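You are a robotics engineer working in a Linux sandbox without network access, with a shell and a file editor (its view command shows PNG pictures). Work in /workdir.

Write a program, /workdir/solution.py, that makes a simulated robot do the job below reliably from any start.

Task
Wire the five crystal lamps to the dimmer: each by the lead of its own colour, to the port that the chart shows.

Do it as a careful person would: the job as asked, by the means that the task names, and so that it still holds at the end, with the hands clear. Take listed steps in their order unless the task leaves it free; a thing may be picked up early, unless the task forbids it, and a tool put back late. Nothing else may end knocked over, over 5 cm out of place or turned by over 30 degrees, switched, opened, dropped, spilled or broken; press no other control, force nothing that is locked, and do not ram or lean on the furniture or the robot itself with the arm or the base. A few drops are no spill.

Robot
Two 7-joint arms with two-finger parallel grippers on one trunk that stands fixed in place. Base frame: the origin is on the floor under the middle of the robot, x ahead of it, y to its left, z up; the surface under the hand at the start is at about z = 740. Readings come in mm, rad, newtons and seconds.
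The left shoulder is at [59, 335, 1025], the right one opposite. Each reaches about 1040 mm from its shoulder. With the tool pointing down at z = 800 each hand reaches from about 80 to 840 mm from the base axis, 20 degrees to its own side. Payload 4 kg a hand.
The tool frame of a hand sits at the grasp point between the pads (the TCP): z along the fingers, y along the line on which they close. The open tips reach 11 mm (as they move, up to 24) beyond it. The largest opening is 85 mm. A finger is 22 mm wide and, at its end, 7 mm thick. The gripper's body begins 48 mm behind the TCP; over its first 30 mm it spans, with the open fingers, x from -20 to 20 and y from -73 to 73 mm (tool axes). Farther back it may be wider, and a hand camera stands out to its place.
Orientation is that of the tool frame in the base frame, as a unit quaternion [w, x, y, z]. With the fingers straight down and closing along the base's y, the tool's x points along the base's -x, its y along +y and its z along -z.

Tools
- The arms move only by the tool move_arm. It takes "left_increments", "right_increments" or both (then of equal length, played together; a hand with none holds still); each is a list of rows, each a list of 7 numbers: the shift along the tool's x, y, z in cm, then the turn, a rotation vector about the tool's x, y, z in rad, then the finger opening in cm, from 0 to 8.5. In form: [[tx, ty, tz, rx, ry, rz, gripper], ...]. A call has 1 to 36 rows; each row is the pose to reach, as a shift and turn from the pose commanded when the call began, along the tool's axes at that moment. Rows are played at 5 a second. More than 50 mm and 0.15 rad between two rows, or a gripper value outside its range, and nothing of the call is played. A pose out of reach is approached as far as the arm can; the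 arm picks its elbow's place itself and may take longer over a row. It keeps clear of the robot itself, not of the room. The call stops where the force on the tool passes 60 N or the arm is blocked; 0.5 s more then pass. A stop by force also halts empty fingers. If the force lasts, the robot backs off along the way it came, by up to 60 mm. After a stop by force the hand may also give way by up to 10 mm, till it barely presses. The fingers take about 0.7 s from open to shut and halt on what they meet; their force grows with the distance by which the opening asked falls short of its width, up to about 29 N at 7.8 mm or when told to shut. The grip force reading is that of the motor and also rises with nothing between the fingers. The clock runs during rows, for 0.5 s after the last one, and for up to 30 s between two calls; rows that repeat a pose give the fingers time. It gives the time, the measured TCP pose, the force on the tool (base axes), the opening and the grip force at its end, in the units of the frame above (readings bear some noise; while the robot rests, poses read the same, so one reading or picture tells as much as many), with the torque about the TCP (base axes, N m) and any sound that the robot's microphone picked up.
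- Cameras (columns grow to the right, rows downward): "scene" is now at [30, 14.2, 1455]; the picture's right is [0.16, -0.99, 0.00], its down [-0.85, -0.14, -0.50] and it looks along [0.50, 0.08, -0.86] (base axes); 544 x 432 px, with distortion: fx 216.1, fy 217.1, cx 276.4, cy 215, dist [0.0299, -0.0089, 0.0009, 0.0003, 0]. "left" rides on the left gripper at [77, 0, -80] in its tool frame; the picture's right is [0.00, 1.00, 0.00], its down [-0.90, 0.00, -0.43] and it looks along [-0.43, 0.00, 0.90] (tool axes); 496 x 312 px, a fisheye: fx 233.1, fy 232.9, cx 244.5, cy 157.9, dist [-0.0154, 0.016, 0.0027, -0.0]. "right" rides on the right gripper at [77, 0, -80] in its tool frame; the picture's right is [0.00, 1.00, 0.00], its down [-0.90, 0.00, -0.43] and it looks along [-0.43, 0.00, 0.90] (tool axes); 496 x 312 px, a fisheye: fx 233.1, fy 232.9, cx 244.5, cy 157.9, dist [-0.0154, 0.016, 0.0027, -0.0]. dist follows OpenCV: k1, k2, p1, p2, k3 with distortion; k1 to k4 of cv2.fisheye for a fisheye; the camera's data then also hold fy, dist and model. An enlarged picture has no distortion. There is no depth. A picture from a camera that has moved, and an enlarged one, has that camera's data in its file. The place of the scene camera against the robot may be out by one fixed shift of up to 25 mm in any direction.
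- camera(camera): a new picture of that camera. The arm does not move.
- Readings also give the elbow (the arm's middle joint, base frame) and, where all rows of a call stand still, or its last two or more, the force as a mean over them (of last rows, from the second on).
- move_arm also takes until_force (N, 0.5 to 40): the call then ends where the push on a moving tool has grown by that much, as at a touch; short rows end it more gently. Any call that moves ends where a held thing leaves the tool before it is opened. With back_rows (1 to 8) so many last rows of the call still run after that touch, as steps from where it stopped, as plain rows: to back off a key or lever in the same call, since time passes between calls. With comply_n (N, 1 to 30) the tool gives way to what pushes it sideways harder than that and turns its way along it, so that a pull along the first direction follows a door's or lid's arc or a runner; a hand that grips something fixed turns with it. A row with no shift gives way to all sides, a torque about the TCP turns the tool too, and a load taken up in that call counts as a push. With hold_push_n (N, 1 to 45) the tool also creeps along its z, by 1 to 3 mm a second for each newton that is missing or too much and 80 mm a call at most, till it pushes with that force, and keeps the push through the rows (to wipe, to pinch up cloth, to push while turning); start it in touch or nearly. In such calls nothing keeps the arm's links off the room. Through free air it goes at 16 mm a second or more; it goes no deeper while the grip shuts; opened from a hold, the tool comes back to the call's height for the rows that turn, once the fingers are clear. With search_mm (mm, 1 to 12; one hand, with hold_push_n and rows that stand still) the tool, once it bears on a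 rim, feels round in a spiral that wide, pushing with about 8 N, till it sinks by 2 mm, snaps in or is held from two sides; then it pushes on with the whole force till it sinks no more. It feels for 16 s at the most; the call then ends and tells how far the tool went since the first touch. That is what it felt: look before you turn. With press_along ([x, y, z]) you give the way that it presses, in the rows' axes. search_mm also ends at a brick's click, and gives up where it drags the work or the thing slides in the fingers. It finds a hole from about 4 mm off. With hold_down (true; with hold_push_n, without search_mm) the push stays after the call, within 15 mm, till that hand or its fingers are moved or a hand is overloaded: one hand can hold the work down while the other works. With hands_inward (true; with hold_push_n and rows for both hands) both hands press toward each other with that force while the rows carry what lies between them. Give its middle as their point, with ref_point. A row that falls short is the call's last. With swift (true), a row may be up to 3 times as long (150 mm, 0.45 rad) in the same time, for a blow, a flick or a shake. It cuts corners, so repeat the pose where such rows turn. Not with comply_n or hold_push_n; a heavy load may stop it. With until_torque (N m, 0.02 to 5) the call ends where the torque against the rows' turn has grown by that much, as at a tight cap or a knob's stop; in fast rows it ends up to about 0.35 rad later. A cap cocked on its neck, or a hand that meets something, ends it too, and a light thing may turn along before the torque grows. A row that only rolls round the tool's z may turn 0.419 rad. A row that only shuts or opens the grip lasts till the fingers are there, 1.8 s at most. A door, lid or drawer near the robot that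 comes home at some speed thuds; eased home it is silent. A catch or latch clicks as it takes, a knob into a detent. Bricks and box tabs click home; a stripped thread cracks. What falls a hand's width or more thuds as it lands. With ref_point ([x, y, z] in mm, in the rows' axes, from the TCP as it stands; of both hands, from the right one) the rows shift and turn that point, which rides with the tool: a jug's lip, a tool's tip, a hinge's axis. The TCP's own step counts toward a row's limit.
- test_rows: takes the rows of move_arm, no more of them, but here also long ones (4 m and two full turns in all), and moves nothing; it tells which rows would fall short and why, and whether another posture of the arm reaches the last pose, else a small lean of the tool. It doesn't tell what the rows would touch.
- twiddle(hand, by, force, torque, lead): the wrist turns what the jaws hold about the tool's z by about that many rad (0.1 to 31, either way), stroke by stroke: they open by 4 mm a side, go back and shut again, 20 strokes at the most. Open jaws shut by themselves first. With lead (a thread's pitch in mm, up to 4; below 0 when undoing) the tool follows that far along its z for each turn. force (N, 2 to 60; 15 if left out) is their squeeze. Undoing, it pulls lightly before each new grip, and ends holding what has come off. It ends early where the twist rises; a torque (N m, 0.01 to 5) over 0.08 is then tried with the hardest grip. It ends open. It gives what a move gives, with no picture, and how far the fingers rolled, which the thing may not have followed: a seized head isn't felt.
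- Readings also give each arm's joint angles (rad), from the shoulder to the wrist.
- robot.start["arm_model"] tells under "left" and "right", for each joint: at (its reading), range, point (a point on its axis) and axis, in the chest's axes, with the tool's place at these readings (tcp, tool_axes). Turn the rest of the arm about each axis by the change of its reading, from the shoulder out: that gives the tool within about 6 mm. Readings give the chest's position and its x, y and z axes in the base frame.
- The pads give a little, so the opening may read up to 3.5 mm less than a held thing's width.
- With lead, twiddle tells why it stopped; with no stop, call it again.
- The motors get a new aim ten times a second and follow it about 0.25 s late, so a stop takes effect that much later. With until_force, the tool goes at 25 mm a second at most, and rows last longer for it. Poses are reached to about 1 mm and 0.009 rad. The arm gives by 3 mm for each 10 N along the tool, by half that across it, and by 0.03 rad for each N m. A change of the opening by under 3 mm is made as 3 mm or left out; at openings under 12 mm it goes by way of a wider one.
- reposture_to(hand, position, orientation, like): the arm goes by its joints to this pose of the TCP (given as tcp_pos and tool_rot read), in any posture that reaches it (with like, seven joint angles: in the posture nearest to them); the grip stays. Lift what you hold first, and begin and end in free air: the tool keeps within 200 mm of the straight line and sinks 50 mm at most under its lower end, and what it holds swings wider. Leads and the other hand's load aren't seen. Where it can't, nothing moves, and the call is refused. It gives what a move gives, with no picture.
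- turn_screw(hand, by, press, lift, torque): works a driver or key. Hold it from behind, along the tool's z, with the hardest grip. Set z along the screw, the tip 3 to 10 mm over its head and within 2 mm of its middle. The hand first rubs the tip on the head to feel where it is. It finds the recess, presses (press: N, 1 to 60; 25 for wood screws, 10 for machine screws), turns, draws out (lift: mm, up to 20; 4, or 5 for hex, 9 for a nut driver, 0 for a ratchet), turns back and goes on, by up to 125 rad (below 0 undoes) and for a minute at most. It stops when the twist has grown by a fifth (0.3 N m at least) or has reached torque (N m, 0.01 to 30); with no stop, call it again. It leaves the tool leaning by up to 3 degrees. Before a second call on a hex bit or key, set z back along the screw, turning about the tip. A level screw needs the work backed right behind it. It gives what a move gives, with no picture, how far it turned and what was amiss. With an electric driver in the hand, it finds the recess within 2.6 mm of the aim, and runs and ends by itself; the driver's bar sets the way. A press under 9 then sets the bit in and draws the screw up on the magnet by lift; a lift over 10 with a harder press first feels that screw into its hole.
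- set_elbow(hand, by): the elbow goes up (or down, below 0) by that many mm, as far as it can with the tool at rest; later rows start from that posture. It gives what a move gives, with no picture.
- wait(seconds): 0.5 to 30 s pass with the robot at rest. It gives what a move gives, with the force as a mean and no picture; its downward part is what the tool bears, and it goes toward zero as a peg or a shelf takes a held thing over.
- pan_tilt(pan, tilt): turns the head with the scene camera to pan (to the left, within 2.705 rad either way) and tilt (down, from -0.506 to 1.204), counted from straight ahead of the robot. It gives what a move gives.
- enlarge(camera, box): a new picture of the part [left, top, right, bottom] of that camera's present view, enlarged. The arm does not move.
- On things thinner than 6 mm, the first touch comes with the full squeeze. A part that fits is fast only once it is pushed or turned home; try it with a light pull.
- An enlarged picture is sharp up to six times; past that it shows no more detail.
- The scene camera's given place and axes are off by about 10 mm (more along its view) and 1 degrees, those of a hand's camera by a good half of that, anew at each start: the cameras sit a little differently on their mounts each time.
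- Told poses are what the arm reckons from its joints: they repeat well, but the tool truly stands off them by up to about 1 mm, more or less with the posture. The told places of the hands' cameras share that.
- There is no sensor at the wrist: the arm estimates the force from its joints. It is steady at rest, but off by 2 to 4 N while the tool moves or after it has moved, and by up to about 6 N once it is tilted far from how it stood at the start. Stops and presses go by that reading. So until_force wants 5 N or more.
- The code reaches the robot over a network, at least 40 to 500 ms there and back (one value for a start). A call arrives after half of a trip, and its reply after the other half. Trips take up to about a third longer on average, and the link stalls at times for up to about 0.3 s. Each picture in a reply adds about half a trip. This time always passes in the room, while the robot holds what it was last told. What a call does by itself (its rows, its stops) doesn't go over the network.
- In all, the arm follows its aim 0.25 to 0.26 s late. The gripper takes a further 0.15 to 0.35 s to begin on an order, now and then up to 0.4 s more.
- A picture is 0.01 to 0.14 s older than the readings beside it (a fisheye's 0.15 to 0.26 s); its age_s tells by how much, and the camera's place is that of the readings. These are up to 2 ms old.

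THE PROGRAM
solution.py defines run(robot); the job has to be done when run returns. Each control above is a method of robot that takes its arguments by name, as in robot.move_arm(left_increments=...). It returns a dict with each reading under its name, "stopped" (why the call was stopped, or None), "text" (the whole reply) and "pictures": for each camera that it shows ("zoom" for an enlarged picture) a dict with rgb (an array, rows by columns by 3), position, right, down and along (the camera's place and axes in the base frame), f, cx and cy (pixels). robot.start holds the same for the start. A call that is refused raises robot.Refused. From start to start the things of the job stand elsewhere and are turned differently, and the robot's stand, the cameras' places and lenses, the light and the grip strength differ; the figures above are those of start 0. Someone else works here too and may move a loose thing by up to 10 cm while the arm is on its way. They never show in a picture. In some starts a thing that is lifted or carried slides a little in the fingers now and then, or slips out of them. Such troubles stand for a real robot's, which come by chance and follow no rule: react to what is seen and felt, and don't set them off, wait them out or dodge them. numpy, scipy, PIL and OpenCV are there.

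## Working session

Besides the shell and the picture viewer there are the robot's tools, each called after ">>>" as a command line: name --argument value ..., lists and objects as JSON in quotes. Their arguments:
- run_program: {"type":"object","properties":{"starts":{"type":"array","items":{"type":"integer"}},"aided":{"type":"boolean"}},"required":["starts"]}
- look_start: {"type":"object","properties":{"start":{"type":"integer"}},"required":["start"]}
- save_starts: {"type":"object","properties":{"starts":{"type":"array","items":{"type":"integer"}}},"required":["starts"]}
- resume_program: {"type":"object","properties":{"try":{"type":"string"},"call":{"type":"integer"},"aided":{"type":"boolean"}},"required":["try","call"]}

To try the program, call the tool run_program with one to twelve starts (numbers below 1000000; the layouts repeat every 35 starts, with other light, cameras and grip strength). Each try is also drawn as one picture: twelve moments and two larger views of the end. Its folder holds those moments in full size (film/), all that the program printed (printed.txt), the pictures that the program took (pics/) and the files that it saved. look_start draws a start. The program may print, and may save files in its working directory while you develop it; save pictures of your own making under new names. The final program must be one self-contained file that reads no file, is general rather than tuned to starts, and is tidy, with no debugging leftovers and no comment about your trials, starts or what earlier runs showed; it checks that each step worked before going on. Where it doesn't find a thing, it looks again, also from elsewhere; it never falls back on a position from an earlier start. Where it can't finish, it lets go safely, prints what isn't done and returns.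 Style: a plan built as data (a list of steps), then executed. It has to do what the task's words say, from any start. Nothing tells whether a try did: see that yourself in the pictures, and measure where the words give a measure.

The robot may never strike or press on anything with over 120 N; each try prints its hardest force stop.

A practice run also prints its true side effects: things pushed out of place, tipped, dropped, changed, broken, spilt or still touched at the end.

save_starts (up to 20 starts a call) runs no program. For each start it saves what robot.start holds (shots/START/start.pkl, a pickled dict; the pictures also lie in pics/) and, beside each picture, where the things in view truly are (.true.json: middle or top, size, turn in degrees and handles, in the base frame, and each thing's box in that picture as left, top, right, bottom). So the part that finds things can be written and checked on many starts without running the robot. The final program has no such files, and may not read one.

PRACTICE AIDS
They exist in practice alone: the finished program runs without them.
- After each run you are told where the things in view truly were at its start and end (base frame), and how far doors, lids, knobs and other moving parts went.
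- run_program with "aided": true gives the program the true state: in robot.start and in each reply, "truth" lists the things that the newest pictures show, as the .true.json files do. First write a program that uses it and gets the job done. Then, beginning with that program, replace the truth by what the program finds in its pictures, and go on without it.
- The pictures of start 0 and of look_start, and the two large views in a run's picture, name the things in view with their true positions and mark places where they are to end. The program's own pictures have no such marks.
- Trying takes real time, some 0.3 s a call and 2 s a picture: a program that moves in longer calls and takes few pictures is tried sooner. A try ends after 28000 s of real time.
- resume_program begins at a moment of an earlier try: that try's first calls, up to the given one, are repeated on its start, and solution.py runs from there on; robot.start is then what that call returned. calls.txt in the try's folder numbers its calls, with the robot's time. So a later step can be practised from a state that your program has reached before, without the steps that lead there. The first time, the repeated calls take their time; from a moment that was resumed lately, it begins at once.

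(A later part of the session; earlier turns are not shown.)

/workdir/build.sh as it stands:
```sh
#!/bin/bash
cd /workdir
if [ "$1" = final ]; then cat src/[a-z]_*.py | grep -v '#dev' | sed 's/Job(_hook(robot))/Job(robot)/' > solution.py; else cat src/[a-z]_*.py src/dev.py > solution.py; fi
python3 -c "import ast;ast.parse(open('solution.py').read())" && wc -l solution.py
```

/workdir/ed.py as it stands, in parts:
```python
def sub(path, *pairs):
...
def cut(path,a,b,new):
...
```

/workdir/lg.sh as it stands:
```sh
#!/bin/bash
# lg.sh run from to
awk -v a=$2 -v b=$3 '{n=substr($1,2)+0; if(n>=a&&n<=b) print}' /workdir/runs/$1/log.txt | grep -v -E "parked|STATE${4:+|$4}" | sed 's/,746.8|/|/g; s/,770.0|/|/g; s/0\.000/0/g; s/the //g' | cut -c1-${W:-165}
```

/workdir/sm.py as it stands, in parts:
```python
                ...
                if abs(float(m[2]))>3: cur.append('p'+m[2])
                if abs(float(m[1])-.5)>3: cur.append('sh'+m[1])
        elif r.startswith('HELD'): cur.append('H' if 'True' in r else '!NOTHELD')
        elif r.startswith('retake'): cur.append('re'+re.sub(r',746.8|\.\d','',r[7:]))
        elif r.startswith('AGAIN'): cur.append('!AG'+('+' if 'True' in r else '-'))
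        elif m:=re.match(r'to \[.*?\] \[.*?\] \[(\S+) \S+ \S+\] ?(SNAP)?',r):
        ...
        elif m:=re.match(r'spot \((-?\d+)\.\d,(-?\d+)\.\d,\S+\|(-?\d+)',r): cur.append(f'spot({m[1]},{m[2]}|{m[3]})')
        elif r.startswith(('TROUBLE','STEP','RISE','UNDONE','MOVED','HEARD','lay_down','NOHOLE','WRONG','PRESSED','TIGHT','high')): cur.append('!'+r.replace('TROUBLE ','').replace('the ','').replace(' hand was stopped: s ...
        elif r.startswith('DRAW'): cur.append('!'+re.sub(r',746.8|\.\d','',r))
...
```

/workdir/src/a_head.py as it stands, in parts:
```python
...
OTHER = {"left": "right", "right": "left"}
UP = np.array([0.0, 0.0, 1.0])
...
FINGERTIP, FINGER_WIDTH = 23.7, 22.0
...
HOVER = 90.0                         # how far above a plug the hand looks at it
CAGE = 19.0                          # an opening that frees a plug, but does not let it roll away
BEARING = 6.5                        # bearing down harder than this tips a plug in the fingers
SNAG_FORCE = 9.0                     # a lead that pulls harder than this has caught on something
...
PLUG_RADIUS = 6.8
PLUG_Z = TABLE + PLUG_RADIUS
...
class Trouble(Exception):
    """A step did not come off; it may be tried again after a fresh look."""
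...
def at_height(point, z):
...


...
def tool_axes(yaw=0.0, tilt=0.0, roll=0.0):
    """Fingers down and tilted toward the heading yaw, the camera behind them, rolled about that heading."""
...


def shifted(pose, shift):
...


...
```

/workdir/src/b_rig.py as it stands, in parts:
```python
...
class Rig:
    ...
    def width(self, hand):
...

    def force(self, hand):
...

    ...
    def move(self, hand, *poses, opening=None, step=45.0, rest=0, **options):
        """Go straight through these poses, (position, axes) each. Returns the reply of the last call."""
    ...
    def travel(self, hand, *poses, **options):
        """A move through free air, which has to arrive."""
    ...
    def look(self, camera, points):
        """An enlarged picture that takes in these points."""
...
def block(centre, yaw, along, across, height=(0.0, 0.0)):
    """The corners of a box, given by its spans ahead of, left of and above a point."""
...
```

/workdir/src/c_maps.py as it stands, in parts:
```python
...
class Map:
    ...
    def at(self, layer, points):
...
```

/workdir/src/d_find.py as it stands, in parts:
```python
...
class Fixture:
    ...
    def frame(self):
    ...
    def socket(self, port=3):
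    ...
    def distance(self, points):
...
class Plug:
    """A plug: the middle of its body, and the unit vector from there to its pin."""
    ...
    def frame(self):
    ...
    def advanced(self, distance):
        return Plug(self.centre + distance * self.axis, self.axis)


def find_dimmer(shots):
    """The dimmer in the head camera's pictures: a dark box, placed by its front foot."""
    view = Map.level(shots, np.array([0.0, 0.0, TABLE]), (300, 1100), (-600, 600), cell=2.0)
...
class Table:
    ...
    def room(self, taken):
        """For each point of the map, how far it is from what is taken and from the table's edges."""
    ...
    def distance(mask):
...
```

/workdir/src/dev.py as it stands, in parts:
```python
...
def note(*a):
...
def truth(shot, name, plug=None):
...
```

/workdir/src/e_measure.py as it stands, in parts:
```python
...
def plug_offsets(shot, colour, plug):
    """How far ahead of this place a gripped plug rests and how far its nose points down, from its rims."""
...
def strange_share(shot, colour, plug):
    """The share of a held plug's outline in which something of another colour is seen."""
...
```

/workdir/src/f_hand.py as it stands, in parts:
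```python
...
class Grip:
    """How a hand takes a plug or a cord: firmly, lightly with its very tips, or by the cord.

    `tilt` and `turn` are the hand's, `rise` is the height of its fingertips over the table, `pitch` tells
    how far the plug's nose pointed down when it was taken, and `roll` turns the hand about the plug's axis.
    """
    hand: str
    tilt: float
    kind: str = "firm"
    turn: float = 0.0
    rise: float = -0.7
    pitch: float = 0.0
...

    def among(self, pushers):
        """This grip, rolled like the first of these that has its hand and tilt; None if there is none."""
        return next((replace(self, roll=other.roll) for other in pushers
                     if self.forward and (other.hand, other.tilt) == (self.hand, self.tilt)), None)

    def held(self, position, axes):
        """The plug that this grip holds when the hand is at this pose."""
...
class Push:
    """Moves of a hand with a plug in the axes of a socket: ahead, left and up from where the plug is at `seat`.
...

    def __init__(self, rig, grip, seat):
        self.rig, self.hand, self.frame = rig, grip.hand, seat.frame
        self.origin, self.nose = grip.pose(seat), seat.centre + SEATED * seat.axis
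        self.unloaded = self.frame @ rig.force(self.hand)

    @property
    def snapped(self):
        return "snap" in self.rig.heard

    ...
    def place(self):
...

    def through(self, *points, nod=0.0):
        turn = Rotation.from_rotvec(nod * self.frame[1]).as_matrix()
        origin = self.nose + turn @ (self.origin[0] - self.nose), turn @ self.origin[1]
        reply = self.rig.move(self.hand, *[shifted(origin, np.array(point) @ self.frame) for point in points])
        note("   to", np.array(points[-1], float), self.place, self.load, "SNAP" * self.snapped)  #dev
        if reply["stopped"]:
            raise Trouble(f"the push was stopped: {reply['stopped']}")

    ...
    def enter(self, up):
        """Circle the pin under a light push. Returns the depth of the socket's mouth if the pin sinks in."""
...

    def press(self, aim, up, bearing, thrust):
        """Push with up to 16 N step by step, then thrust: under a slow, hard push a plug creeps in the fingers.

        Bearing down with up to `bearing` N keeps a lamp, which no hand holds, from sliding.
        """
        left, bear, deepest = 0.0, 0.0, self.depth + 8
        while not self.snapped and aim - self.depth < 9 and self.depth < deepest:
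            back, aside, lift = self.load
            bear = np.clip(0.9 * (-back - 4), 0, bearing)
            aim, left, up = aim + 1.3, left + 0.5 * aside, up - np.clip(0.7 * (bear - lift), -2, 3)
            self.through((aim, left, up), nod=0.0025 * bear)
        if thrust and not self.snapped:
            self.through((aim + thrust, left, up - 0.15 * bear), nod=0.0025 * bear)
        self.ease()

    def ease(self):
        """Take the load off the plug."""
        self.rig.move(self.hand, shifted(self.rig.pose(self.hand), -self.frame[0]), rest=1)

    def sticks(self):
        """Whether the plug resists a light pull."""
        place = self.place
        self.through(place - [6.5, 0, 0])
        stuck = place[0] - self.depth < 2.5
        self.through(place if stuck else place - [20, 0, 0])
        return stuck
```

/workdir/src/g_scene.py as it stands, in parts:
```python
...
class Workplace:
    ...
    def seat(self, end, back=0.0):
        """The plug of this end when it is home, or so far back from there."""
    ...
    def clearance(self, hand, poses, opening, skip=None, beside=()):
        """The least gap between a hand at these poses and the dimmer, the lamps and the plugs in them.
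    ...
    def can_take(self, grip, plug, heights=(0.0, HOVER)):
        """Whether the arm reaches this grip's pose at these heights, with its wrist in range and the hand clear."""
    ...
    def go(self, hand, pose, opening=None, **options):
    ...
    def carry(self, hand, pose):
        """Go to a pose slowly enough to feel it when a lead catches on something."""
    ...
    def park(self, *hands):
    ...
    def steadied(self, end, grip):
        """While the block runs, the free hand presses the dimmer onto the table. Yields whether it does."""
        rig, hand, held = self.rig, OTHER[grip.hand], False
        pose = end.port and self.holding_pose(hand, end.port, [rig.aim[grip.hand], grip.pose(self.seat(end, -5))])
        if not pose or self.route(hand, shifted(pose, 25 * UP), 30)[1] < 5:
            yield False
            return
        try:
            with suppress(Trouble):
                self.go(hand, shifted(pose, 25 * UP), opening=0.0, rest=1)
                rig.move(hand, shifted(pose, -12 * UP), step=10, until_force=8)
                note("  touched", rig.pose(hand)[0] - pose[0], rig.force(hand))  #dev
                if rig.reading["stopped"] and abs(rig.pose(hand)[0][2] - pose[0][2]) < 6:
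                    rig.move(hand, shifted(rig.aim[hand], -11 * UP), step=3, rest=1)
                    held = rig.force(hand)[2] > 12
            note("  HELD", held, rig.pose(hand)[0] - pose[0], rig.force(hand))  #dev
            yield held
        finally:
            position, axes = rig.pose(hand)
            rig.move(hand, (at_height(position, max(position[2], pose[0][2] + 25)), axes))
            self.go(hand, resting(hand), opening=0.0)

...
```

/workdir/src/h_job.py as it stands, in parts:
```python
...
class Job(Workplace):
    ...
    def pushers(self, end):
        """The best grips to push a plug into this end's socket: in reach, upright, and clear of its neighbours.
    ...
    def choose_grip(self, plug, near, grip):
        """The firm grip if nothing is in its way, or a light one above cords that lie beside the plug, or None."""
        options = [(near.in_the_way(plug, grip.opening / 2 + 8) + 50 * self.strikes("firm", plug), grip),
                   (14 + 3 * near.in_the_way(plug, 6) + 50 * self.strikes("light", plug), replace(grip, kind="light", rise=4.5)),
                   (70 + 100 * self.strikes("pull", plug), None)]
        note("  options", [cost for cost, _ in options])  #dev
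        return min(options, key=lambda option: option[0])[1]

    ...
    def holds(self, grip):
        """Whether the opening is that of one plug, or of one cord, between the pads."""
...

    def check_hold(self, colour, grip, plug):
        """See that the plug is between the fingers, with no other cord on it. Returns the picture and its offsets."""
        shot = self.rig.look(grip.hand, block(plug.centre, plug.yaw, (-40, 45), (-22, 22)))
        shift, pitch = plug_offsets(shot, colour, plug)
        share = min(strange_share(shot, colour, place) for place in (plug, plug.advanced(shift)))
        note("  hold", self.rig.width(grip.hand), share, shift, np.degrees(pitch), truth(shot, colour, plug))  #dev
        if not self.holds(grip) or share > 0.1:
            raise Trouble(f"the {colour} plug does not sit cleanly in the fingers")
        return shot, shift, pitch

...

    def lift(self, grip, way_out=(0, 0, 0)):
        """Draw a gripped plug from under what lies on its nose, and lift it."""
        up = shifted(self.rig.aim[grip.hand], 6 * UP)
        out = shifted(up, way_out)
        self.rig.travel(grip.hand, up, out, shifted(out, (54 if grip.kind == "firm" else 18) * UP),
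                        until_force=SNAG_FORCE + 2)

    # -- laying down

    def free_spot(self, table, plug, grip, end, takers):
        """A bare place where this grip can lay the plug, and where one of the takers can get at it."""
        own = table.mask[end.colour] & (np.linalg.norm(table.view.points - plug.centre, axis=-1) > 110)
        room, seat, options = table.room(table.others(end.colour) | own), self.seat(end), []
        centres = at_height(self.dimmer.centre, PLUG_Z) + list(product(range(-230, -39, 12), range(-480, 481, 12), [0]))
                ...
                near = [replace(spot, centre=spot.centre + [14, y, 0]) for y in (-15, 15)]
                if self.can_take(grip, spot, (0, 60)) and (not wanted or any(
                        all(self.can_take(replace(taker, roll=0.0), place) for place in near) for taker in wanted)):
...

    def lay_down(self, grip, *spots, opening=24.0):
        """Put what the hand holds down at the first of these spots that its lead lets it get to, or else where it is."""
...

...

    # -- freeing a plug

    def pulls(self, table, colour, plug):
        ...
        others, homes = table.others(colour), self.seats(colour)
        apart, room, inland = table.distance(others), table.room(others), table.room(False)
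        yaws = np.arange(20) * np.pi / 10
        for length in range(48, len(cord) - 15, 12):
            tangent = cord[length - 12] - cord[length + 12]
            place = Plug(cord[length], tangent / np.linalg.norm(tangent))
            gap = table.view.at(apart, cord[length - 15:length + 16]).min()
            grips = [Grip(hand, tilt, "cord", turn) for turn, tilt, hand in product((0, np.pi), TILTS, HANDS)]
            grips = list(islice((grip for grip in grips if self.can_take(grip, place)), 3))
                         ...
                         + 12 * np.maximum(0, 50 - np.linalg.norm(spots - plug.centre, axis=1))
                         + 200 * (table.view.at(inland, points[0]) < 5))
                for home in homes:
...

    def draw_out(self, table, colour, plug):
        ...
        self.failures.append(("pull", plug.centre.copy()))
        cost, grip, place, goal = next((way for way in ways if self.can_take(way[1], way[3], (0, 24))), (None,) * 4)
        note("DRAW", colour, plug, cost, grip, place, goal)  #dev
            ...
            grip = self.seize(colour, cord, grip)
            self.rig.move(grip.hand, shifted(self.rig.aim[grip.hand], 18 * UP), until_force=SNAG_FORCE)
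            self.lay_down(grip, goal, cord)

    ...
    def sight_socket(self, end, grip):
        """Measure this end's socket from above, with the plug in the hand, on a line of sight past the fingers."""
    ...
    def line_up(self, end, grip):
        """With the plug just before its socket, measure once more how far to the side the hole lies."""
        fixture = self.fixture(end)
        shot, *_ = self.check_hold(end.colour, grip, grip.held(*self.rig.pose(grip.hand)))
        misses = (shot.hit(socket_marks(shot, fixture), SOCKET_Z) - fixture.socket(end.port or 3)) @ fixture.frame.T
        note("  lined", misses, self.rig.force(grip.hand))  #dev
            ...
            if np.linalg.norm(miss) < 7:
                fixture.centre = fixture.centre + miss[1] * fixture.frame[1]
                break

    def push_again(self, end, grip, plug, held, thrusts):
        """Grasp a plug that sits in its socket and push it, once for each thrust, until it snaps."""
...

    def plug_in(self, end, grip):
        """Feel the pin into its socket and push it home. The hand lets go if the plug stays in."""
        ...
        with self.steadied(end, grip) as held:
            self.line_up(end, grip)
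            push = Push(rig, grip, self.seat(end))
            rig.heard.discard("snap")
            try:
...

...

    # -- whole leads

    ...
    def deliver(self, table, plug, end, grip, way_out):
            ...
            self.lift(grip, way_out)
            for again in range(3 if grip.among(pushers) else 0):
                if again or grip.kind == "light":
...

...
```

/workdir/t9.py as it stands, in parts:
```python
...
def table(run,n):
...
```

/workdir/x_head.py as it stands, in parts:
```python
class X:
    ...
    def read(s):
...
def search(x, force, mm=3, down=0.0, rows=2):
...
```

```bash
cd /workdir && cat > t15.py <<'E'
import sys,glob,re,numpy as np
from collections import defaultdict
A=defaultdict(list)
for run in sys.argv[1:]:
  for d in sorted(glob.glob(f'runs/{run}_*'),key=lambda f:int(re.search(r'start(\d+)',f).group(1))):
    peak=0;pos=''
    for l in open(d+'/log.txt'):
        if m:=re.search(r'to \[.*?\] \[.*?\] \[(\S+) \S+ \S+\] ?(SNAP)?',l):
            if not m[2]: peak=max(peak,-float(m[1]))
        if m:=re.search(r'lamp \[(\d+)\.0 (-?\d+)\.0',l): pos=(int(m[1]),int(m[2]))
        if m:=re.search(r'RESULT the (\w+) lead in (port|its) \S+ (\w+) (\w+) depth (\S+)',l):
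            if m[2]=='its': A[m[1]].append((peak,float(m[5]),m[4][0],pos))
            peak=0
for c in A:
    print(c,' '.join(f"{p:.0f}N/{d:.0f}{'' if s=='T' else '!'}" for p,d,s,_ in sorted(A[c])))
    P=np.array([a[3] for a in A[c]]); print('    x',P[:,0].min(),P[:,0].max(),'y',P[:,1].min(),P[:,1].max())
E
python3 t15.py 033 034 035 036
```

```text
purple 6N/1 8N/0 9N/-6 9N/0 9N/0 10N/1 10N/1 11N/3 12N/3 12N/1 12N/-14! 12N/-0 13N/-0 13N/-2 13N/-2 14N/3 14N/2 15N/1 16N/5 16N/6 16N/16! 17N/-0 17N/1 17N/2 17N/5 18N/4 18N/2 18N/6 21N/7 21N/1
    x 605 854 y -360 -107
orange 5N/1 7N/1 8N/-1 8N/0 8N/1 10N/-0 10N/-0 10N/1 10N/1 11N/-0 12N/-0 13N/1 13N/2 13N/-1 14N/2 14N/4 15N/1 15N/0 15N/14 16N/-0 16N/2 18N/13 18N/1 19N/4 19N/4 19N/11 19N/4
    x 655 894 y 78 455
white 5N/-2 5N/-0 6N/-0 9N/1 9N/1 9N/2 10N/2 10N/2 10N/-0 10N/1 10N/-0 11N/-0 12N/1 12N/3 12N/1 12N/2 13N/1 13N/4 14N/6 14N/18 15N/1 17N/-2 17N/4 17N/-1 17N/2! 18N/3 20N/4 23N/2! 23N/2!
    x 629 784 y 78 286
green 5N/0 5N/-0 7N/1 9N/-0 9N/3 11N/0 12N/1 13N/-0 13N/1 14N/1 14N/1 15N/1 15N/2 16N/4 16N/15! 16N/2 16N/2 17N/-2 17N/0 18N/1 18N/1 18N/3 18N/3 19N/2 20N/3 20N/4 22N/4 23N/1
    x 605 839 y -548 -205
blue 6N/3 7N/-0 7N/-2 9N/1 9N/1 12N/1 12N/2 12N/2 12N/1 12N/2 13N/3 13N/2 15N/-1 15N/6 15N/3 16N/-0 16N/3 16N/1 17N/5 17N/6 18N/-1 18N/2 19N/2 20N/5 20N/-1 20N/5 21N/5 28N/3
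    x 605 791 y -410 -150
```

```bash
cd /workdir && sed -n '/036_start17/,/036_start18/p' /tmp/all.txt | cut -c1-215 | head -34; sed -n '/036_start11/,/036_start12/p' /tmp/all.txt | cut -c1-230 | tail -12
```

```text
== 036_start17 53 moves; peaks 14 12 20 12 9 18 16 18 21
c58 s30 pu (547,-78|-14) r0.1 =>L 14N
c87 s37 pu (577,33|-15) l0.1 H =>1 12N
c122 s44 bl (469,177|13) opt[77.5,14,70] r0.1,light re(475,123|11) r0.1 =>L 20N
c160 s52 bl (412,169|97) opt[50,14,70] l0.1,light re(427,111|0) l0.1 !NOHOLE (621.2,27.9,770.0|0.9) [[622.2 -8.2 7 H =>3 12N
c204 s61 or (480,55|-13) l0.1 H =>2 9N
c237 s68 or (547,143|-15) l0.1 =>L 18N
c266 s75 wh (446,-166|8) opt[100,23,70] l0.1,light re(559,-80|0) l0.1 spot(487,27|0) !left row 5 (left hand); commanded pose now l
c289 s81 wh !MOVED? blue (622.2,-257.0,770.0|0.3) (497.6, (450,-252|-71) r0.1 !NOHOLE (621.6,27.6,770.0|0.9) [[623.1 -43.9  H =>4 16N
c328 s89 wh !MOVED? blue (622.2,-257.0,770.0|0.3) None (491,31|-0) l0.1 spot(547,148|0) !lay_down left row 1 (left hand); commanded p !left row 2 (left hand); commanded pose now l
c346 s94 wh !MOVED? blue (622.2,-257.0,770.0|0.3) None (490,34|-1) opt[50,14,70] l0.1,light re(547,148|0) !lay_down left row 3 (left hand); commanded p l0.1 spot(547,196|0) !lay_down left row 1 (left hand); commande
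c371 s100 wh !MOVED? blue (622.2,-257.0,770.0|0.3) None (490,37|-1) opt[50,64,70] l0.1 spot(547,196|0) !lay_down left row 1 (left hand); commanded p !left row 2 (left hand); commanded pose now l
c388 s105 wh !MOVED? blue (622.2,-257.0,770.0|0.3) None (489,41|-2) opt[150,64,70] l0.1,light p4.6 re(535,196|0) !lay_down left row 2 (left hand); commanded p l0.1 !white plug does not sit cleanly in fingers
c408 s111 wh !MOVED? blue (622.2,-257.0,770.0|0.3) None (491,44|-1) opt[153.2,114,70] !DRAW white (491,44|-1) 130 <l0,cord,y0> (375,32|23) (286,-88|54) cord 0.000 l0.1,cord w3.2
c424 s116 wh !MOVED? blue (622.2,-257.0,770.0|0.3) None !white plug is not where it was seen
c431 s120 wh !MOVED? blue (622.2,-257.0,770.0|0.3) None !DRAW white (287,-118|-171) 159 <l0,cord,y3> (391,-98|-157) (280,55|-123) cord 0.000 l0.1,cord,y3.1 w2.0 !lay_down left row 2 (left hand); commanded p
c446 s124 wh !MOVED? blue (622.2,-257.0,770.0|0.3) None !DRAW white (723,-211|-1) None None None None !white plug can't be got at
c451 s127 wh !MOVED? blue (622.2,-257.0,770.0|0.3) None !DRAW white (677,-203|-178) None None None None !white plug can't be got at
c454 s130 wh !MOVED? blue (622.2,-257.0,770.0|0.3) None !white plug is not where it was seen
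c459 s134 wh !MOVED? blue (622.2,-257.0,770.0|0.3) None !DRAW white (287,-105|180) 160 <l0,cord,y3> (393,-96|-160) (281,56|-126) cord 3.2 l0.1,cord,y3.1 w2.0 !lay_down left row 2 (left hand); commanded p
c474 s138 wh !MOVED? blue (622.2,-257.0,770.0|0.3) None !white plug is not where it was seen !STEP connect white lead white lead is not fu
c481 s142 gr !MOVED? blue (622.2,-257.0,770.0|0.3) None (532,-17|19) fill0.54 !green plug could not be made out
c488 s146 gr !MOVED? blue (622.2,-257.0,770.0|0.3) None !DRAW green (575,-127|30) 70 <l0,cord,y0> (509,-157|19) (419,-157|-0) cord 0.000 l0.1,cord w3.2
c502 s150 gr !MOVED? blue (622.2,-257.0,770.0|0.3) None (485,-158|1) r0.1 =>L 18N
c532 s157 gr !MOVED? blue (622.2,-257.0,770.0|0.3) None !DRAW green (537,-19|52) 154 <r0,cord,y0> (450,-133|51) (362,-254|54) cord 0.000 r0.1,cord w2.9
c546 s161 gr !MOVED? blue (622.2,-257.0,770.0|0.3) None (443,-140|55) r0.1 p3.4 H =>5 21N !MOVED? blue (622.2,-257.0,770.0|0.3) None
c591 s171 wh !MOVED? blue (622.2,-257.0,770.0|0.3) None !DRAW white (287,-94|-177) 116 <l0,cord,y3> (322,-94|-180) (294,-180|145) cord 0.000 l0.1,cord,y3.1 w2.3 !lay_down left row 3 (left hand); commanded p
c604 s175 wh !MOVED? blue (622.2,-257.0,770.0|0.3) None !DRAW white (723,-212|-4) None None None None !white plug can't be got at
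c609 s178 wh !MOVED? blue (622.2,-257.0,770.0|0.3) None !DRAW white (676,-203|178) None None None None !white plug can't be got at
c612 s181 wh !MOVED? blue (622.2,-257.0,770.0|0.3) None !white plug is not where it was seen
c617 s185 wh !MOVED? blue (622.2,-257.0,770.0|0.3) None !DRAW white (287,-94|-179) 116 <l0,cord,y3> (322,-93|-175) (295,-7|-141) cord 0.000 l0.1,cord,y3.1 w2.3 !lay_down left row 4 (left hand); commanded p
c632 s189 wh !MOVED? blue (622.2,-257.0,770.0|0.3) None !DRAW white (723,-212|-4) None None None None !white plug can't be got at
c637 s192 wh !MOVED? blue (622.2,-257.0,770.0|0.3) None !DRAW white (676,-203|-177) None None None None !white plug can't be got at
c640 s195 wh !MOVED? blue (622.2,-257.0,770.0|0.3) None !white plug is not where it was seen
c292 s82 gr (547,-338|-1) r0.1 spot(558,-421|0) !TIGHT right 2.5 1 !lay_down right row 1 (right hand); commanded !TIGHT right 0.61 2 !right row 1 (right hand); commanded pose now
c312 s88 gr (548,-338|1) opt[50,14,70] r0.1,light re(558,-385|-22) r0.1 spot(558,-433|0) !TIGHT right 0.87 1 !lay_down right row 1 (right hand); commanded !TIGHT right 0.79 2 !right row 1 (right hand); commanded pose now
c339 s95 gr (546,-336|-0) opt[50,64,70] r0.1 !NOTHELD =>5 18N
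c374 s102 or (430,-28|-34) l0.1 !NOHOLE (608.2,-157.8,770.0|23.4) [[609.0 -15 H =>2 12N
c413 s110 or (506,65|46) l0.1 =>L 10N
c441 s117 wh (478,-389|-15) r0.1 =>L 15N
c469 s124 wh (482,-379|-85) opt[50,14,70] r0.1,light p7.4 re(522,-350|0) r0.1 H =>4 8N
c507 s132 bl (504,158|-17) r0.1 =>L 13N
c536 s139 bl (447,-26|98) opt[254.2,14,70] r0.1,light,y-0.4 p11.5 sh4.0 re(535,-37|28) r0.1 p6.3 sh3.6 r0.1 p6.3 sh-4.0 !NOTHELD =>3 24N FAIL re(535,-37|28) r0.1 p6.3 sh-10.0 r0.1 p4.6 sh12.0 !blue plug does not sit cleanly in fin
c599 s150 bl (515,-54|58) l0.1 p9.7 =>3 18N FAIL re(517,-227|-11) l0.1 =>3 18N FAIL re(566,-179|-22) l0.1 p4.6 sh3.8 l0.1 p4.6 sh8.4 =>3 18N FAIL l0.1 sh7.4 l0.1 p-3.4 !AG- l0.1 sh-4.4 l0.1 !AG- l0.1 !AG- !MOVED dimmer (640.3,-145
c827 t1685 !END [the blue lead in port 3]
== 036_start12 13 moves; peaks 9 19 17 15 9 16 7 13 17 25 14
```

```bash
cd /workdir && cat ed.py && cat > e1.py <<'E'
from ed import *
sub('src/a_head.py',
 ('''CAGE = 19.0 ''','''CARRY = 60.0                         # how high a plug is carried: loose leads arch up from the table
CAGE = 19.0 '''))
cut('src/f_hand.py','    `tilt` and `turn` are','    def among(','''    `tilt` and `turn` are the hand's, `rise` is the height of its fingertips over the table, `ahead` tells
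    how far before the plug's middle they hold it, and `roll` turns the hand about the plug's axis.
    """
    hand: str
    tilt: float
    kind: str = "firm"
    turn: float = 0.0
    rise: float = -0.7
    ahead: float = -1.0
    roll: float = 0.0

    @property
    def opening(self):
        return (17.0 if self.kind == "cord" else 23.0) + 25 * abs(np.sin(self.turn))

    @property
    def forward(self):
        return np.cos(self.turn) > 0

    @property
    def lift(self):
        return (0.6 * CARRY if self.kind == "cord" else CARRY) * UP

    def lightly(self):
        return Grip(self.hand, self.tilt, "light", self.turn, rise=4.5)

    def pose(self, plug):
        axes = tool_axes(plug.yaw + self.turn, self.tilt, self.roll)
        height = FINGERTIP * np.cos(self.tilt) + FINGER_WIDTH / 2 * np.sin(self.tilt) + self.rise - PLUG_RADIUS
        return plug.centre + self.ahead * plug.axis - height / np.cos(self.tilt) * axes[:, 2], axes

''')
sub('src/g_scene.py',('-11 * UP), step=3, rest=1)','-15 * UP), step=3, rest=1)'),('held = rig.force(hand)[2] > 12','held = rig.force(hand)[2] > 9'))
sub('src/h_job.py',('replace(grip, kind="light", rise=4.5))','grip.lightly())'))
cut('src/h_job.py','    def check_hold(','    # -- laying down','''    def check_hold(self, colour, grip):
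        """See that the plug is between the fingers, with no other cord on it.

        Returns the picture, the grip as it truly is, and how far the plug's nose points down.
        """
        plug = grip.held(*self.rig.pose(grip.hand))
        shot = self.rig.look(grip.hand, block(plug.centre, plug.yaw, (-40, 45), (-22, 22)))
        shift, pitch = plug_offsets(shot, colour, plug)
        share = min(strange_share(shot, colour, place) for place in (plug, plug.advanced(shift)))
        note("  hold", self.rig.width(grip.hand), share, shift, np.degrees(pitch), truth(shot, colour, plug))  #dev
        if not self.holds(grip) or share > 0.1:
            raise Trouble(f"the {colour} plug does not sit cleanly in the fingers")
        return shot, replace(grip, ahead=grip.ahead - shift), pitch

    def grasp(self, colour, place, grip):
        """Shut the open fingers on a plug or a cord; anew and lightly, if a plug proves to sit askew in them.

        Returns the grip as it was made.
        """
        rig, hand, pose = self.rig, grip.hand, grip.pose(place)
        rig.move(hand, pose, step=8, rest=1, until_force=15)
        if rig.pose(hand)[0][2] - pose[0][2] > 3:
            note("  high", rig.pose(hand)[0] - pose[0], rig.force(hand), str(rig.reading["stopped"])[:60])  #dev
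            raise Trouble("the fingers did not get down to the table")
        rig.move(hand, opening=0.0)
        note("  shut", grip, rig.width(hand), rig.force(hand), place.frame @ (rig.pose(hand)[0] - pose[0]))  #dev
        rise = grip.rise + rig.pose(hand)[0][2] - pose[0][2]
        made, pitch = replace(grip, turn=0.0 if grip.forward else np.pi, rise=rise), 0.0
        try:
            if not self.holds(grip):
                raise Trouble(f"the {colour} lead was not gripped cleanly")
            if grip.kind != "cord" and grip.forward:
                _, made, pitch = self.check_hold(colour, made)
        except Trouble:
            rig.move(hand, opening=grip.opening)
            raise
        if grip.kind == "firm" and (abs(made.ahead - grip.ahead) > 3.5 or abs(pitch) > 0.045):
            rig.move(hand, opening=CAGE)
            return self.grasp(colour, made.held(*rig.aim[hand]).on_table(), made.lightly())
        return made

    def seize(self, colour, place, grip):
        """Come down from above on a plug or a cord and grasp it. Returns the grip as it was made."""
        self.rig.travel(grip.hand, shifted(grip.pose(place), 40 * UP), opening=grip.opening, until_force=15)
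        return self.grasp(colour, place, grip)

    def lift(self, grip, way_out=(0, 0, 0)):
        """Draw what the hand has gripped from under what lies on it, and lift it."""
        start = self.rig.aim[grip.hand]
        self.rig.travel(grip.hand, *[shifted(start, shift) for shift in (6 * UP, 6 * UP + way_out, grip.lift + way_out)],
                        until_force=SNAG_FORCE + 2)

''')
cut('src/h_job.py','    def lay_down(','    # -- freeing a plug','''    def lower(self, grip, *spots):
        """Bring what the hand holds down at the first of these spots that its lead lets it get to, or else where it is."""
        rig, hand = self.rig, grip.hand
        for spot in spots:
            with suppress(Trouble):
                if self.holds(grip):
                    note("  lower", spot, rig.force(hand))  #dev
                    self.carry(hand, shifted(grip.pose(spot), grip.lift))
                break
        if rig.width(hand) > 1:
            below = shifted(grip.pose(grip.held(*rig.aim[hand]).on_table()), 1.5 * UP)
            while self.clearance(hand, [below], grip.opening) < 0:
                below = shifted(below, [-10, 0, 0])
            rig.move(hand, (at_height(below[0], rig.aim[hand][0][2]), below[1]), below, until_force=SNAG_FORCE)

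    def lay_down(self, grip, *spots):
        self.lower(grip, *spots)
        self.rig.move(grip.hand, opening=24.0)

    def settle(self, colour, grip, *spots):
        """Press a lightly held plug onto the table until it lies level and deep between the pads. Returns that grip."""
        rig, hand = self.rig, grip.hand
        self.lower(grip, *spots)
        plug = grip.held(*rig.aim[hand])
        if not self.holds(grip) or plug.centre[2] > PLUG_Z + 6:
            raise Trouble(f"the {colour} plug could not be set down")
        firm = replace(grip, kind="firm", rise=0.0)
        pose = firm.pose(plug.on_table())
        for depth in (14, 18, 22):
            rig.move(hand, shifted(pose, -depth * UP), step=5, rest=1)
            rise = rig.pose(hand)[0][2] - pose[0][2]
            note("  press", depth, plug.frame @ (rig.pose(hand)[0] - pose[0]), rig.force(hand))  #dev
            if rise < 0.7:
                break
        rig.move(hand, (rig.pose(hand)[0], pose[1]), step=8)
        return replace(firm, rise=rise)

''')
sub('src/d_find.py',('''        return Plug(self.centre + distance * self.axis, self.axis)
''','''        return Plug(self.centre + distance * self.axis, self.axis)

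    def on_table(self):
        return Plug(at_height(self.centre, PLUG_Z), self.axis)
'''))
sub('src/h_job.py',
 ('''        yaws = np.arange(20) * np.pi / 10
        for length''','''        yaws = np.arange(20) * np.pi / 10
        if len(cord) and table.view.at(inland, cord[:1])[0] < 15:
            # The lead hangs over the table's edge: its plug is farther out than it seems.
            cord = np.concatenate([cord[0] + np.outer(np.arange(130, 0, -1), plug.axis), cord])
        for length'''),
 ('''            gap = table.view.at(apart, cord[length - 15:length + 16]).min()
''','''            gap = table.view.at(room, cord[length - 15:length + 16]).min()
'''),
 ('''        apart, room, inland = table.distance(others), table.room(others), table.room(False)
''','''        room, inland = table.room(others), table.room(False)
'''),
 ('''+ 200 * (table.view.at(inland, points[0]) < 5))''','''+ 3 * np.maximum(0, min(length, 130) - table.view.at(inland, points[0])))'''),
 ('''self.can_take(way[1], way[3], (0, 24))''','''self.can_take(way[1], way[3], (0, CARRY))'''),
 ('''self.can_take(grip, spot, (0, 60))''','''self.can_take(grip, spot, (0, CARRY))'''),
 ('''            self.rig.move(grip.hand, shifted(self.rig.aim[grip.hand], 18 * UP), until_force=SNAG_FORCE)
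''','''            with suppress(Trouble):
                self.lift(grip)
'''),
 ('''        """With the plug just before its socket, measure once more how far to the side the hole lies."""
        fixture = self.fixture(end)
        shot, *_ = self.check_hold(end.colour, grip, grip.held(*self.rig.pose(grip.hand)))
''','''        """With the plug just before its socket, measure once more where the hole lies. Returns the grip as it is now."""
        fixture = self.fixture(end)
        shot, grip, pitch = self.check_hold(end.colour, grip)
        if abs(pitch) > 0.1 or not -10 < grip.ahead < 4:
            raise Trouble(f"the {end.colour} plug has shifted in the fingers")
'''),
 ('''                fixture.centre = fixture.centre + miss[1] * fixture.frame[1]
                break
''','''                fixture.centre = fixture.centre + miss[1] * fixture.frame[1]
                break
        return grip
'''),
 ('''            self.line_up(end, grip)
            push = Push(rig, grip, self.seat(end))
''','''            grip = self.line_up(end, grip)
            push = Push(rig, grip, self.seat(end))
'''),
)
cut('src/h_job.py','            for again in range(3 if grip.among','        finally:\n            if self.rig.opening','''            if grip.among(pushers):
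                if grip.kind == "light":
                    spot = self.free_spot(table, plug, grip, end, [])
                    note("  retake", spot)  #dev
                    self.failures.append((end.colour, spot.centre))
                    grip = self.settle(end.colour, grip, spot, plug)
                    self.lift(grip)
                self.failures.append((grip.hand, self.seat(end).centre))
                self.plug_in(end, grip.among(pushers))
''')
E
python3 e1.py && ./build.sh
```

```text
def sub(path, *pairs):
    s=open(path).read()
    for a,b in pairs:
        assert s.count(a)==1,(path,a,s.count(a))
        s=s.replace(a,b)
    open(path,'w').write(s)
def cut(path,a,b,new):
    s=open(path).read(); i=s.index(a); j=s.index(b,i) if b else len(s); open(path,'w').write(s[:i]+new+s[j:])
1936 solution.py
```

```bash
cd /workdir && ./lg.sh 036_start16 662 674 | cut -c1-100; grep -B14 -E "RESULT the \w+ lead in its lamp \w+ \w+ depth 1[0-9]" runs/03[3456]*/log.txt | grep -E " to |RESULT|hold" | sed 's/runs.//; s/log.txt.//; s/0\.000/0/g' | awk '{$3="";$2=""; print}' | cut -c1-100 | grep -v 036_start16 | tail -64
```

```text
c662 s172 t1228   hold 13.7 0 -0.80 0.57 [T [-0.62 0.69 0.10] 0.25 90]
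c662 s172 t1228   lined [[-0.74 -0.32 0]] [-1.1 1.1 0.60]
c663 s172 t1229    to [-13.0 0 0.30] [-11.5 -0.17 -0.50] [0.91 0.25 -1.2] 
c664 s172 t1230    to [-8.0 0 0.30] [-7.1 -0.003 -1.1] [-2.5 -1.1 1.1] 
c665 s172 t1231    to [-6.5 0 0.30] [-6.4 0.16 -0.80] [-4.5 -0.66 1.1] 
c666 s172 t1232    to [-5.0 0 0.30] [-5.7 0.22 -0.70] [-7.4 -1.0 2.5] 
c667 s172 t1233    to [-3.5 0 0.30] [-5.5 0.31 -0.50] [-10.1 -1.3 2.1] 
c668 s172 t1233    to [-2.0 0 0.30] [-5.5 0.31 -0.50] [-13.2 -1.5 3.8] 
c669 s172 t1237    to [1.0 0 0.60] [-2.6 0.46 -0.10] [-16.0 -2.2 4.3] 
c670 s172 t1238    to [2.3 -1.1 -1.2] [-2.3 0.45 0.20] [-16.2 -1.5 4.7] 
c671 s172 t1239    to [3.6 -1.8 -2.5] [-1.8 0.42 0.10] [-21.1 -0.81 8.1] 
c672 s172 t1240    to [4.9 -2.2 -1.4] [1.2 0.26 0] [-17.1 0.09 6.5] SNAP
c673 s172 t1241   RESULT purple lead in its lamp right True depth 1.3 stuck True roll 0
033_start0/c179   to [0.91 0 0.60] [-3.1 -0.36 0.20] [-9.9 -3.7 -0.10]
033_start0/c180   to [2.2 -1.8 -1.2] [-3.0 -0.45 0.20] [-12.0 -1.9 3.0]
033_start0/c181   to [3.5 -2.8 -0.47] [-2.7 -0.57 0.30] [-14.8 -0.20 2.5]
033_start0/c182   to [4.8 -2.9 -0.12] [-2.4 -0.50 0.50] [-16.4 1.7 3.2]
033_start0/c183   to [6.1 -2.0 0.72] [-2.1 -0.52 0.60] [-18.0 1.7 4.3]
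033_start0/c184   to [18.1 -2.0 -1.3] [13.2 -0.92 -1.0] [-10.2 -0.97 3.0] SNAP
033_start0/c184   RESULT the orange lead in its lamp left True depth 13.2 aim 18.1
033_start7/c307   to [-8.0 0 0.30] [-6.6 0.84 0.08] [0.80 -1.3 -1.9]
033_start7/c308   to [-6.5 0 0.30] [-5.8 0.57 -0.12] [-0.08 -2.3 -1.1]
033_start7/c309   to [-5.0 0 0.30] [-5.0 0.61 -0.42] [-2.2 -2.0 -1.7]
033_start7/c310   to [-3.5 0 0.30] [-4.9 0.40 -0.42] [-3.4 -1.0 -0.90]
033_start7/c311   to [-2.0 0 0.30] [-4.5 0.07 -0.22] [-6.6 -1.1 0.20]
033_start7/c312   to [2.0 0 0.60] [-1.6 -0.06 0.68] [-9.6 -0.95 2.8]
033_start7/c313   to [3.3 -0.48 0.86] [-1.5 -0.07 0.68] [-11.6 -0.50 3.3]
033_start7/c314   to [4.6 -0.73 1.8] [-1.3 0.018 0.78] [-11.7 0.014 2.6]
033_start7/c315   to [5.9 -0.72 2.2] [-1.1 -0.10 1.1] [-12.4 0.17 2.3]
033_start7/c316   to [7.2 -0.64 2.4] [-0.60 -0.14 1.1] [-14.5 -0.17 4.2]
033_start7/c317   to [8.5 -0.72 3.9] [2.0 -0.44 0.98] [-11.4 -0.32 1.1]
033_start7/c318   to [9.8 -0.88 3.3] [2.0 -0.44 0.98] [-14.4 0.42 3.1]
033_start7/c319   to [11.1 -0.67 4.1] [2.5 -0.48 1.3] [-13.8 0.68 1.7]
033_start7/c320   to [23.1 -0.67 2.1] [18.5 -1.1 1.1] [-8.7 -1.0 2.3] SNAP
033_start7/c320   RESULT the white lead in its lamp left True depth 18.5 aim 23.1
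033_start8/c281   to [-13.0 0 0.30] [-11.9 -1.0 0.56] [-1.1 -1.4 -2.3]
033_start8/c282   to [-8.0 0 0.30] [-7.4 -1.3 1.1] [0.81 2.5 1.8]
033_start8/c283   to [-6.5 0 0.30] [-6.0 -1.5 0.66] [-2.3 1.4 1.3]
033_start8/c284   to [-5.0 0 0.30] [-5.6 -1.2 0.66] [-4.2 2.1 2.0]
033_start8/c285   to [-3.5 0 0.30] [-5.6 -1.1 0.76] [-7.0 1.9 3.3]
033_start8/c286   to [0.93 0 0.60] [-2.3 -0.14 1.4] [-8.8 2.9 3.5]
033_start8/c287   to [2.2 1.5 1.3] [-2.2 -0.048 1.5] [-10.2 2.3 2.5]
033_start8/c288   to [3.5 2.6 1.7] [-2.0 0.043 1.6] [-12.1 2.0 4.1]
033_start8/c289   to [4.8 3.6 3.2] [-2.0 0.14 1.5] [-13.3 0.81 3.0]
033_start8/c290   to [6.1 4.0 3.9] [-1.7 0.13 1.6] [-14.7 0.78 2.1]
033_start8/c291   to [7.4 4.4 3.9] [-1.0 0.20 1.6] [-15.9 -0.67 2.4]
033_start8/c292   to [19.4 4.4 1.9] [15.3 1.4 1.7] [-8.6 0.30 2.2]
033_start8/c293   to [21.3 4.4 3.9] [15.3 1.4 1.7] [-10.9 1.2 -0.10]
033_start8/c293   RESULT the green lead in its lamp right False depth 15.3 aim 21.3
035_start3/c407   to [-13.0 0 0.30] [-12.3 1.4 1.5] [-2.4 1.3 -0.20]
035_start3/c408   to [-8.0 0 0.30] [-7.3 0.90 1.1] [2.1 -0.45 -0.80]
035_start3/c409   to [-6.5 0 0.30] [-7.0 1.5 1.00] [-1.9 -0.96 -0.40]
035_start3/c410   to [-5.0 0 0.30] [-6.4 1.1 0.60] [-3.0 -1.5 -0.90]
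035_start3/c411   to [-3.5 0 0.30] [-5.9 1.2 0.50] [-5.1 -2.0 0]
035_start3/c412   to [0.56 0 0.60] [-3.6 2.1 0.10] [-4.1 -2.4 -1.7]
035_start3/c413   to [1.9 -1.2 -0.96] [-3.5 2.0 0.10] [-5.6 -0.73 0.30]
035_start3/c414   to [3.2 -1.6 -1.8] [-3.4 1.9 0.10] [-8.2 -0.24 2.7]
035_start3/c415   to [4.5 -1.7 -2.5] [-2.8 2.2 0.10] [-10.8 -0.96 5.7]
035_start3/c416   to [5.8 -2.2 -2.8] [-2.0 2.2 0.40] [-12.7 -0.30 6.1]
035_start3/c417   to [7.1 -2.3 -3.1] [-1.7 2.2 0.30] [-15.0 -0.69 8.5]
035_start3/c418   to [8.4 -2.6 -1.7] [-1.6 2.1 0.40] [-14.9 0.52 5.8]
035_start3/c419   to [18.4 -2.6 -2.7] [14.0 0.42 -1.5] [-7.9 -0.44 2.4] SNAP
035_start3/c420   RESULT the orange lead in its lamp left True depth 14.0 stuck True roll 0
035_start6/c107   to [-13.0 0 0.30] [-11.9 -0.88 1.2] [-0.004 -0.73 -1.6]
035_start6/c108   to [-8.0 0 0.30] [-7.2 -0.70 1.5] [-1.8 2.7 0.50]
035_start6/c109   to [-6.5 0 0.30] [-5.9 -0.56 1.1] [-3.8 2.4 0.60]
035_start6/c110   to [-5.0 0 0.30] [-5.8 -0.59 1.2] [-4.4 2.0 -0.20]
035_start6/c111   to [-3.5 0 0.30] [-5.4 -0.60 1.00] [-6.9 2.6 0.60]
035_start6/c112   to [-2.0 0 0.30] [-4.9 -0.55 0.60] [-7.4 3.1 1.2]
035_start6/c113   to [1.6 0 0.60] [-2.8 1.1 0.20] [-9.8 3.3 3.3]
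035_start6/c114   to [2.9 1.6 -1.0] [-2.5 1.2 0.50] [-13.7 3.4 7.7]
035_start6/c115   to [4.2 3.3 -0.19] [-2.3 1.4 0.60] [-15.6 1.6 6.4]
035_start6/c116   to [5.5 4.1 -0.26] [-2.1 1.5 0.70] [-16.9 0.44 7.0]
035_start6/c117   to [6.8 4.4 0.09] [-1.7 1.3 0.70] [-18.9 1.5 7.4]
035_start6/c118   to [8.1 5.1 0.72] [-1.6 1.4 0.70] [-18.7 0.56 5.7]
035_start6/c119   to [18.1 5.1 -0.25] [5.5 1.3 -0.60] [-22.1 -1.5 3.3] SNAP
035_start6/c120   RESULT the orange lead in its lamp left True depth 11.4 stuck True roll 0
```

```bash
cd /workdir && for f in runs/03[456]*/log.txt; do grep -v '   to ' $f | grep -E -A7 "RESULT.*False depth.*stuck True" | grep -E "RESULT|hold|AGAIN" | sed "s/^/${f:9:7} /" ; done | awk '{$3="";$4=""; print}' | sed 's/0\.000/0/g' | cut -c1-110; ./lg.sh 034_start7 128 145 | cut -c1-100
```

```text
start11 c685   RESULT the blue lead in port 3 left False depth -10.7 stuck True roll -0.20
start11 c689   hold 13.3 0 7.4 -2.3 [T [8.0 0.16 -1.0] -1.0 95]
start11 c693   hold 13.5 0 -1.6 -3.4 [T [0.23 0.07 -2.0] -2.0 96]
start11 c704   AGAIN the blue lead in port 3 False 8.3
start11 c708   hold 13.3 0 -4.4 -2.9 [T [-1.4 -0.38 -3.0] -1.0 98]
start14 c454   RESULT the white lead in port 4 right False depth 5.0 stuck True roll 0.20
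start14 c458   hold 13.2 0 1.8 -0.57 [T [0.99 -0.58 1.0] -0.89 87]
start14 c468   AGAIN the white lead in port 4 True 7.5
start16 c438   RESULT the purple lead in its lamp right False depth 16.0 stuck True roll 0
start16 c442   hold 13.7 0.003 -9.8 -4.0 [T [-3.5 0.65 -4.0] -4.1 101]
start16 c446   hold 13.7 0 -1.0 -5.2 [T [5.3 0.48 -4.0] -5.1 101]
start16 c460   AGAIN the purple lead in its lamp False 23.2
start16 c464   hold 13.7 0 -3.4 -5.2 [T [2.6 0.61 -4.0] -4.1 101]
c129 s48 t247 examine orange <l0.1,firm,y0.0> head (565.9,76.1|7.5) fine (561.7,73.9|9.5) 0.95 [T [0
c129 s48 t247   options [0 14.0 70]
c132 s48 t255   shut <l0.1,firm,y0.0> 13.4 [0.90 0.60 3.0] [-0.29 0.11 1.0]
c133 s49 t255   hold 13.4 0 0.80 -0 [T [0.30 -0.016 0.20] -0.46 90]
c135 s49 t274   sight orange lead in its lamp 90 28.0 18.3 47.2
c136 s50 t274   hole 3 [0.23 0.028 0] [25.7 26.0] [T [[selenite lamp [759.0 194.0 840.0] 3.0]]]
c139 s51 t281   hold 13.4 0 0.20 -2.3 [T [1.2 0.64 0.72] 0.24 90]
c139 s51 t281   lined [[-0.07 -0.11 0]] [2.5 1.4 -0.20]
c140 s51 t283    to [-13.0 0 0.30] [-12.9 -1.9 -0.62] [-0.93 -0.55 0.50] 
c141 s51 t284    to [-8.0 0 0.30] [-7.8 -1.0 -0.62] [-0.24 1.3 -0.40] 
c142 s51 t285    to [-6.5 0 0.30] [-7.3 -0.95 0.18] [-1.9 1.1 0.90] 
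c143 s51 t286    to [-5.0 0 0.30] [-7.3 -0.99 0.18] [-4.5 0.76 1.4] 
c144 s51 t291    to [-0.76 0 0.60] [-3.9 -1.1 -0.12] [-8.3 3.8 1.2] 
c145 s51 t292    to [0.54 1.9 -1.5] [-3.6 -0.87 0.08] [-9.9 2.4 2.5] sed: -e expression #1, char 13: unknown option to 's'
sed: -e expression #1, char 13: unknown option to 's'
sed: -e expression #1, char 13: unknown option to 's'
sed: -e expression #1, char 13: unknown option to 's'
sed: -e expression #1, char 13: unknown option to 's'
sed: -e expression #1, char 13: unknown option to 's'
sed: -e expression #1, char 13: unknown option to 's'
sed: -e expression #1, char 13: unknown option to 's'
sed: -e expression #1, char 13: unknown option to 's'
sed: -e expression #1, char 13: unknown option to 's'
```

```bash
cd /workdir && cat > e2.py <<'E'
from ed import *
sub('src/h_job.py',
('''            rig.move(hand, opening=CAGE)
            return self.grasp(colour, made.held(*rig.aim[hand]).on_table(), made.lightly())
''','''            place = made.held(*rig.pose(hand))
            rig.move(hand, opening=CAGE)
            return self.grasp(colour, place, made.lightly())
'''))
sub('src/f_hand.py',
('''    def __init__(self, rig, grip, seat):
''','''    def __init__(self, rig, grip, seat, steadied):
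'''),
('''        self.unloaded = self.frame @ rig.force(self.hand)

''','''        self.unloaded = self.frame @ rig.force(self.hand)
        self.bearing = 2.0 if steadied else BEARING
        rig.heard.discard("snap")

'''),
('''    def through(self, *points, nod=0.0):''','''    def through(self, *points, nod=0.0, **options):'''),
('''for point in points])
''','''for point in points], **options)
'''),
('''    def press(self, aim, up, bearing, thrust):''','''    def press(self, aim, up, thrust):'''),
('''        Bearing down with up to `bearing` N keeps a lamp, which no hand holds, from sliding.''',
 '''        Bearing down on the plug keeps a fixture that no hand steadies from sliding.'''),
('0, bearing)','0, self.bearing)'))
cut('src/f_hand.py','        self.ease()\n',None,'''        self.rig.move(self.hand, shifted(self.rig.pose(self.hand), -self.frame[0]), rest=1)

    def sticks(self):
        """Whether the plug resists a light pull. A fixture that has slid is drawn back to its place by it."""
        depth, left, up = self.place
        depth = depth if depth < 7 else 0.0
        self.through((depth - 6.5, left, up), step=6)
        stuck = self.depth > depth - 2.5
        self.through(self.place if stuck else (depth - 20, left, up))
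        return stuck

    def take_hold(self):
        """Grip a half inserted plug anew, well clear of the socket's face. Let go, it droops a little."""
        depth, left, _ = self.place
        self.rig.move(self.hand, opening=CAGE)
        self.through((min(depth, -4.0), left, 0.0), nod=-0.05)
        self.rig.move(self.hand, opening=0.0)

    def insert(self):
        """Feel for the socket, and press until the plug snaps. Returns whether it is in the socket."""
        for up in (0.3, 3.0, -2.4):
            mouth = self.enter(up)
            if mouth is not None:
                break
        else:
            return False
        self.press(mouth + 6.5, up, 10.0)
        for thrust in (13.0, 16.0, 19.0):
            if self.snapped or not self.sticks():
                return self.snapped
            note("  AGAIN", self.place)  #dev
            self.take_hold()
            self.press(self.depth, 0.0, thrust)
        return self.snapped or self.sticks()
''')
cut('src/h_job.py','    def push_again(','    # -- whole leads','''    def take_stock(self, end, push):
        """Note whether the plug has snapped home, and how far the push has shoved its fixture."""
        end.home |= push.snapped
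        end.plugged |= push.snapped
        if end.plugged:
            self.fixture(end).centre += max(0.0, push.depth - 4) * push.frame[0]

    def plug_in(self, end, grip):
        """Bring the plug to its socket and push it home. The hand lets go if the plug stays in."""
        rig, hand = self.rig, grip.hand
        self.sight_socket(end, grip)
        self.go(hand, shifted(grip.pose(self.seat(end, 30)), 34 * UP), until_force=SNAG_FORCE)
        rig.travel(hand, grip.pose(self.seat(end, 23)), until_force=SNAG_FORCE, rest=1)
        with self.steadied(end, grip) as steadied:
            grip = self.line_up(end, grip)
            push = Push(rig, grip, self.seat(end), steadied)
            try:
                end.plugged = push.insert()
                note("  RESULT", str(end), grip.hand, push.snapped, "depth", push.depth, "stuck", end.plugged, "roll", grip.roll)  #dev
            finally:
                self.take_stock(end, push)
                if end.plugged:
                    rig.move(hand, opening=22.0)
                else:
                    push.through((min(-23, push.depth), 0, 0))

    def press_home(self, end, thrust):
        """Go back to a plug that sits in its socket and push it. Returns whether it snapped."""
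        rig, seat, grip = self.rig, self.seat(end, 5), self.pushers(end)[0]
        self.park(OTHER[grip.hand])
        self.go(grip.hand, shifted(grip.pose(seat), 50 * UP - 10 * seat.axis), opening=22.0)
        rig.travel(grip.hand, shifted(grip.pose(seat), 25 * UP), grip.pose(seat), until_force=SNAG_FORCE)
        with self.steadied(end, grip) as steadied:
            push = Push(rig, grip, self.seat(end), steadied)
            try:
                push.take_hold()
                if self.holds(grip):
                    push.press(push.depth, 0.0, thrust)
            finally:
                self.take_stock(end, push)
                rig.move(grip.hand, opening=22.0)
        self.rise(grip.hand)
        note("PRESSED", str(end), push.snapped)  #dev
        return push.snapped

''')
E
python3 e2.py && ./build.sh && python3 - <<'E'
s=open('/workdir/sm.py').read()
s=s.replace("""        elif r.startswith('AGAIN'): cur.append('!AG'+('+' if 'True' in r else '-'))""","""        elif r.startswith('AGAIN'): cur.append('!AG'+r.split()[1])
        elif m:=re.match(r'press (\\d+) \\[\\S+ \\S+ (\\S+)\\] \\[\\S+ \\S+ (\\S+)\\]',r): cur.append(f'P{float(m[2]):.1f}/{float(m[3]):.0f}')""")
s=s.replace("'lay_down',","'lay_down',").replace("""        elif r.startswith('HELD')""","""        elif r.startswith('lower') and last.startswith('lower'): cur.append('!snag')
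        elif r.startswith('HELD')""")
s=s.replace("""                if abs(float(m[1])-.5)>3: cur.append('sh'+m[1])
""","""                if abs(float(m[1])-.5)>3: cur.append('sh'+m[1])
            elif abs(float(m[1]))>3 or abs(float(m[2]))>3: cur.append(f'LU{m[1]}/{m[2]}')
""")
open('/workdir/sm.py','w').write(s)
E
```

```text
1945 solution.py
```

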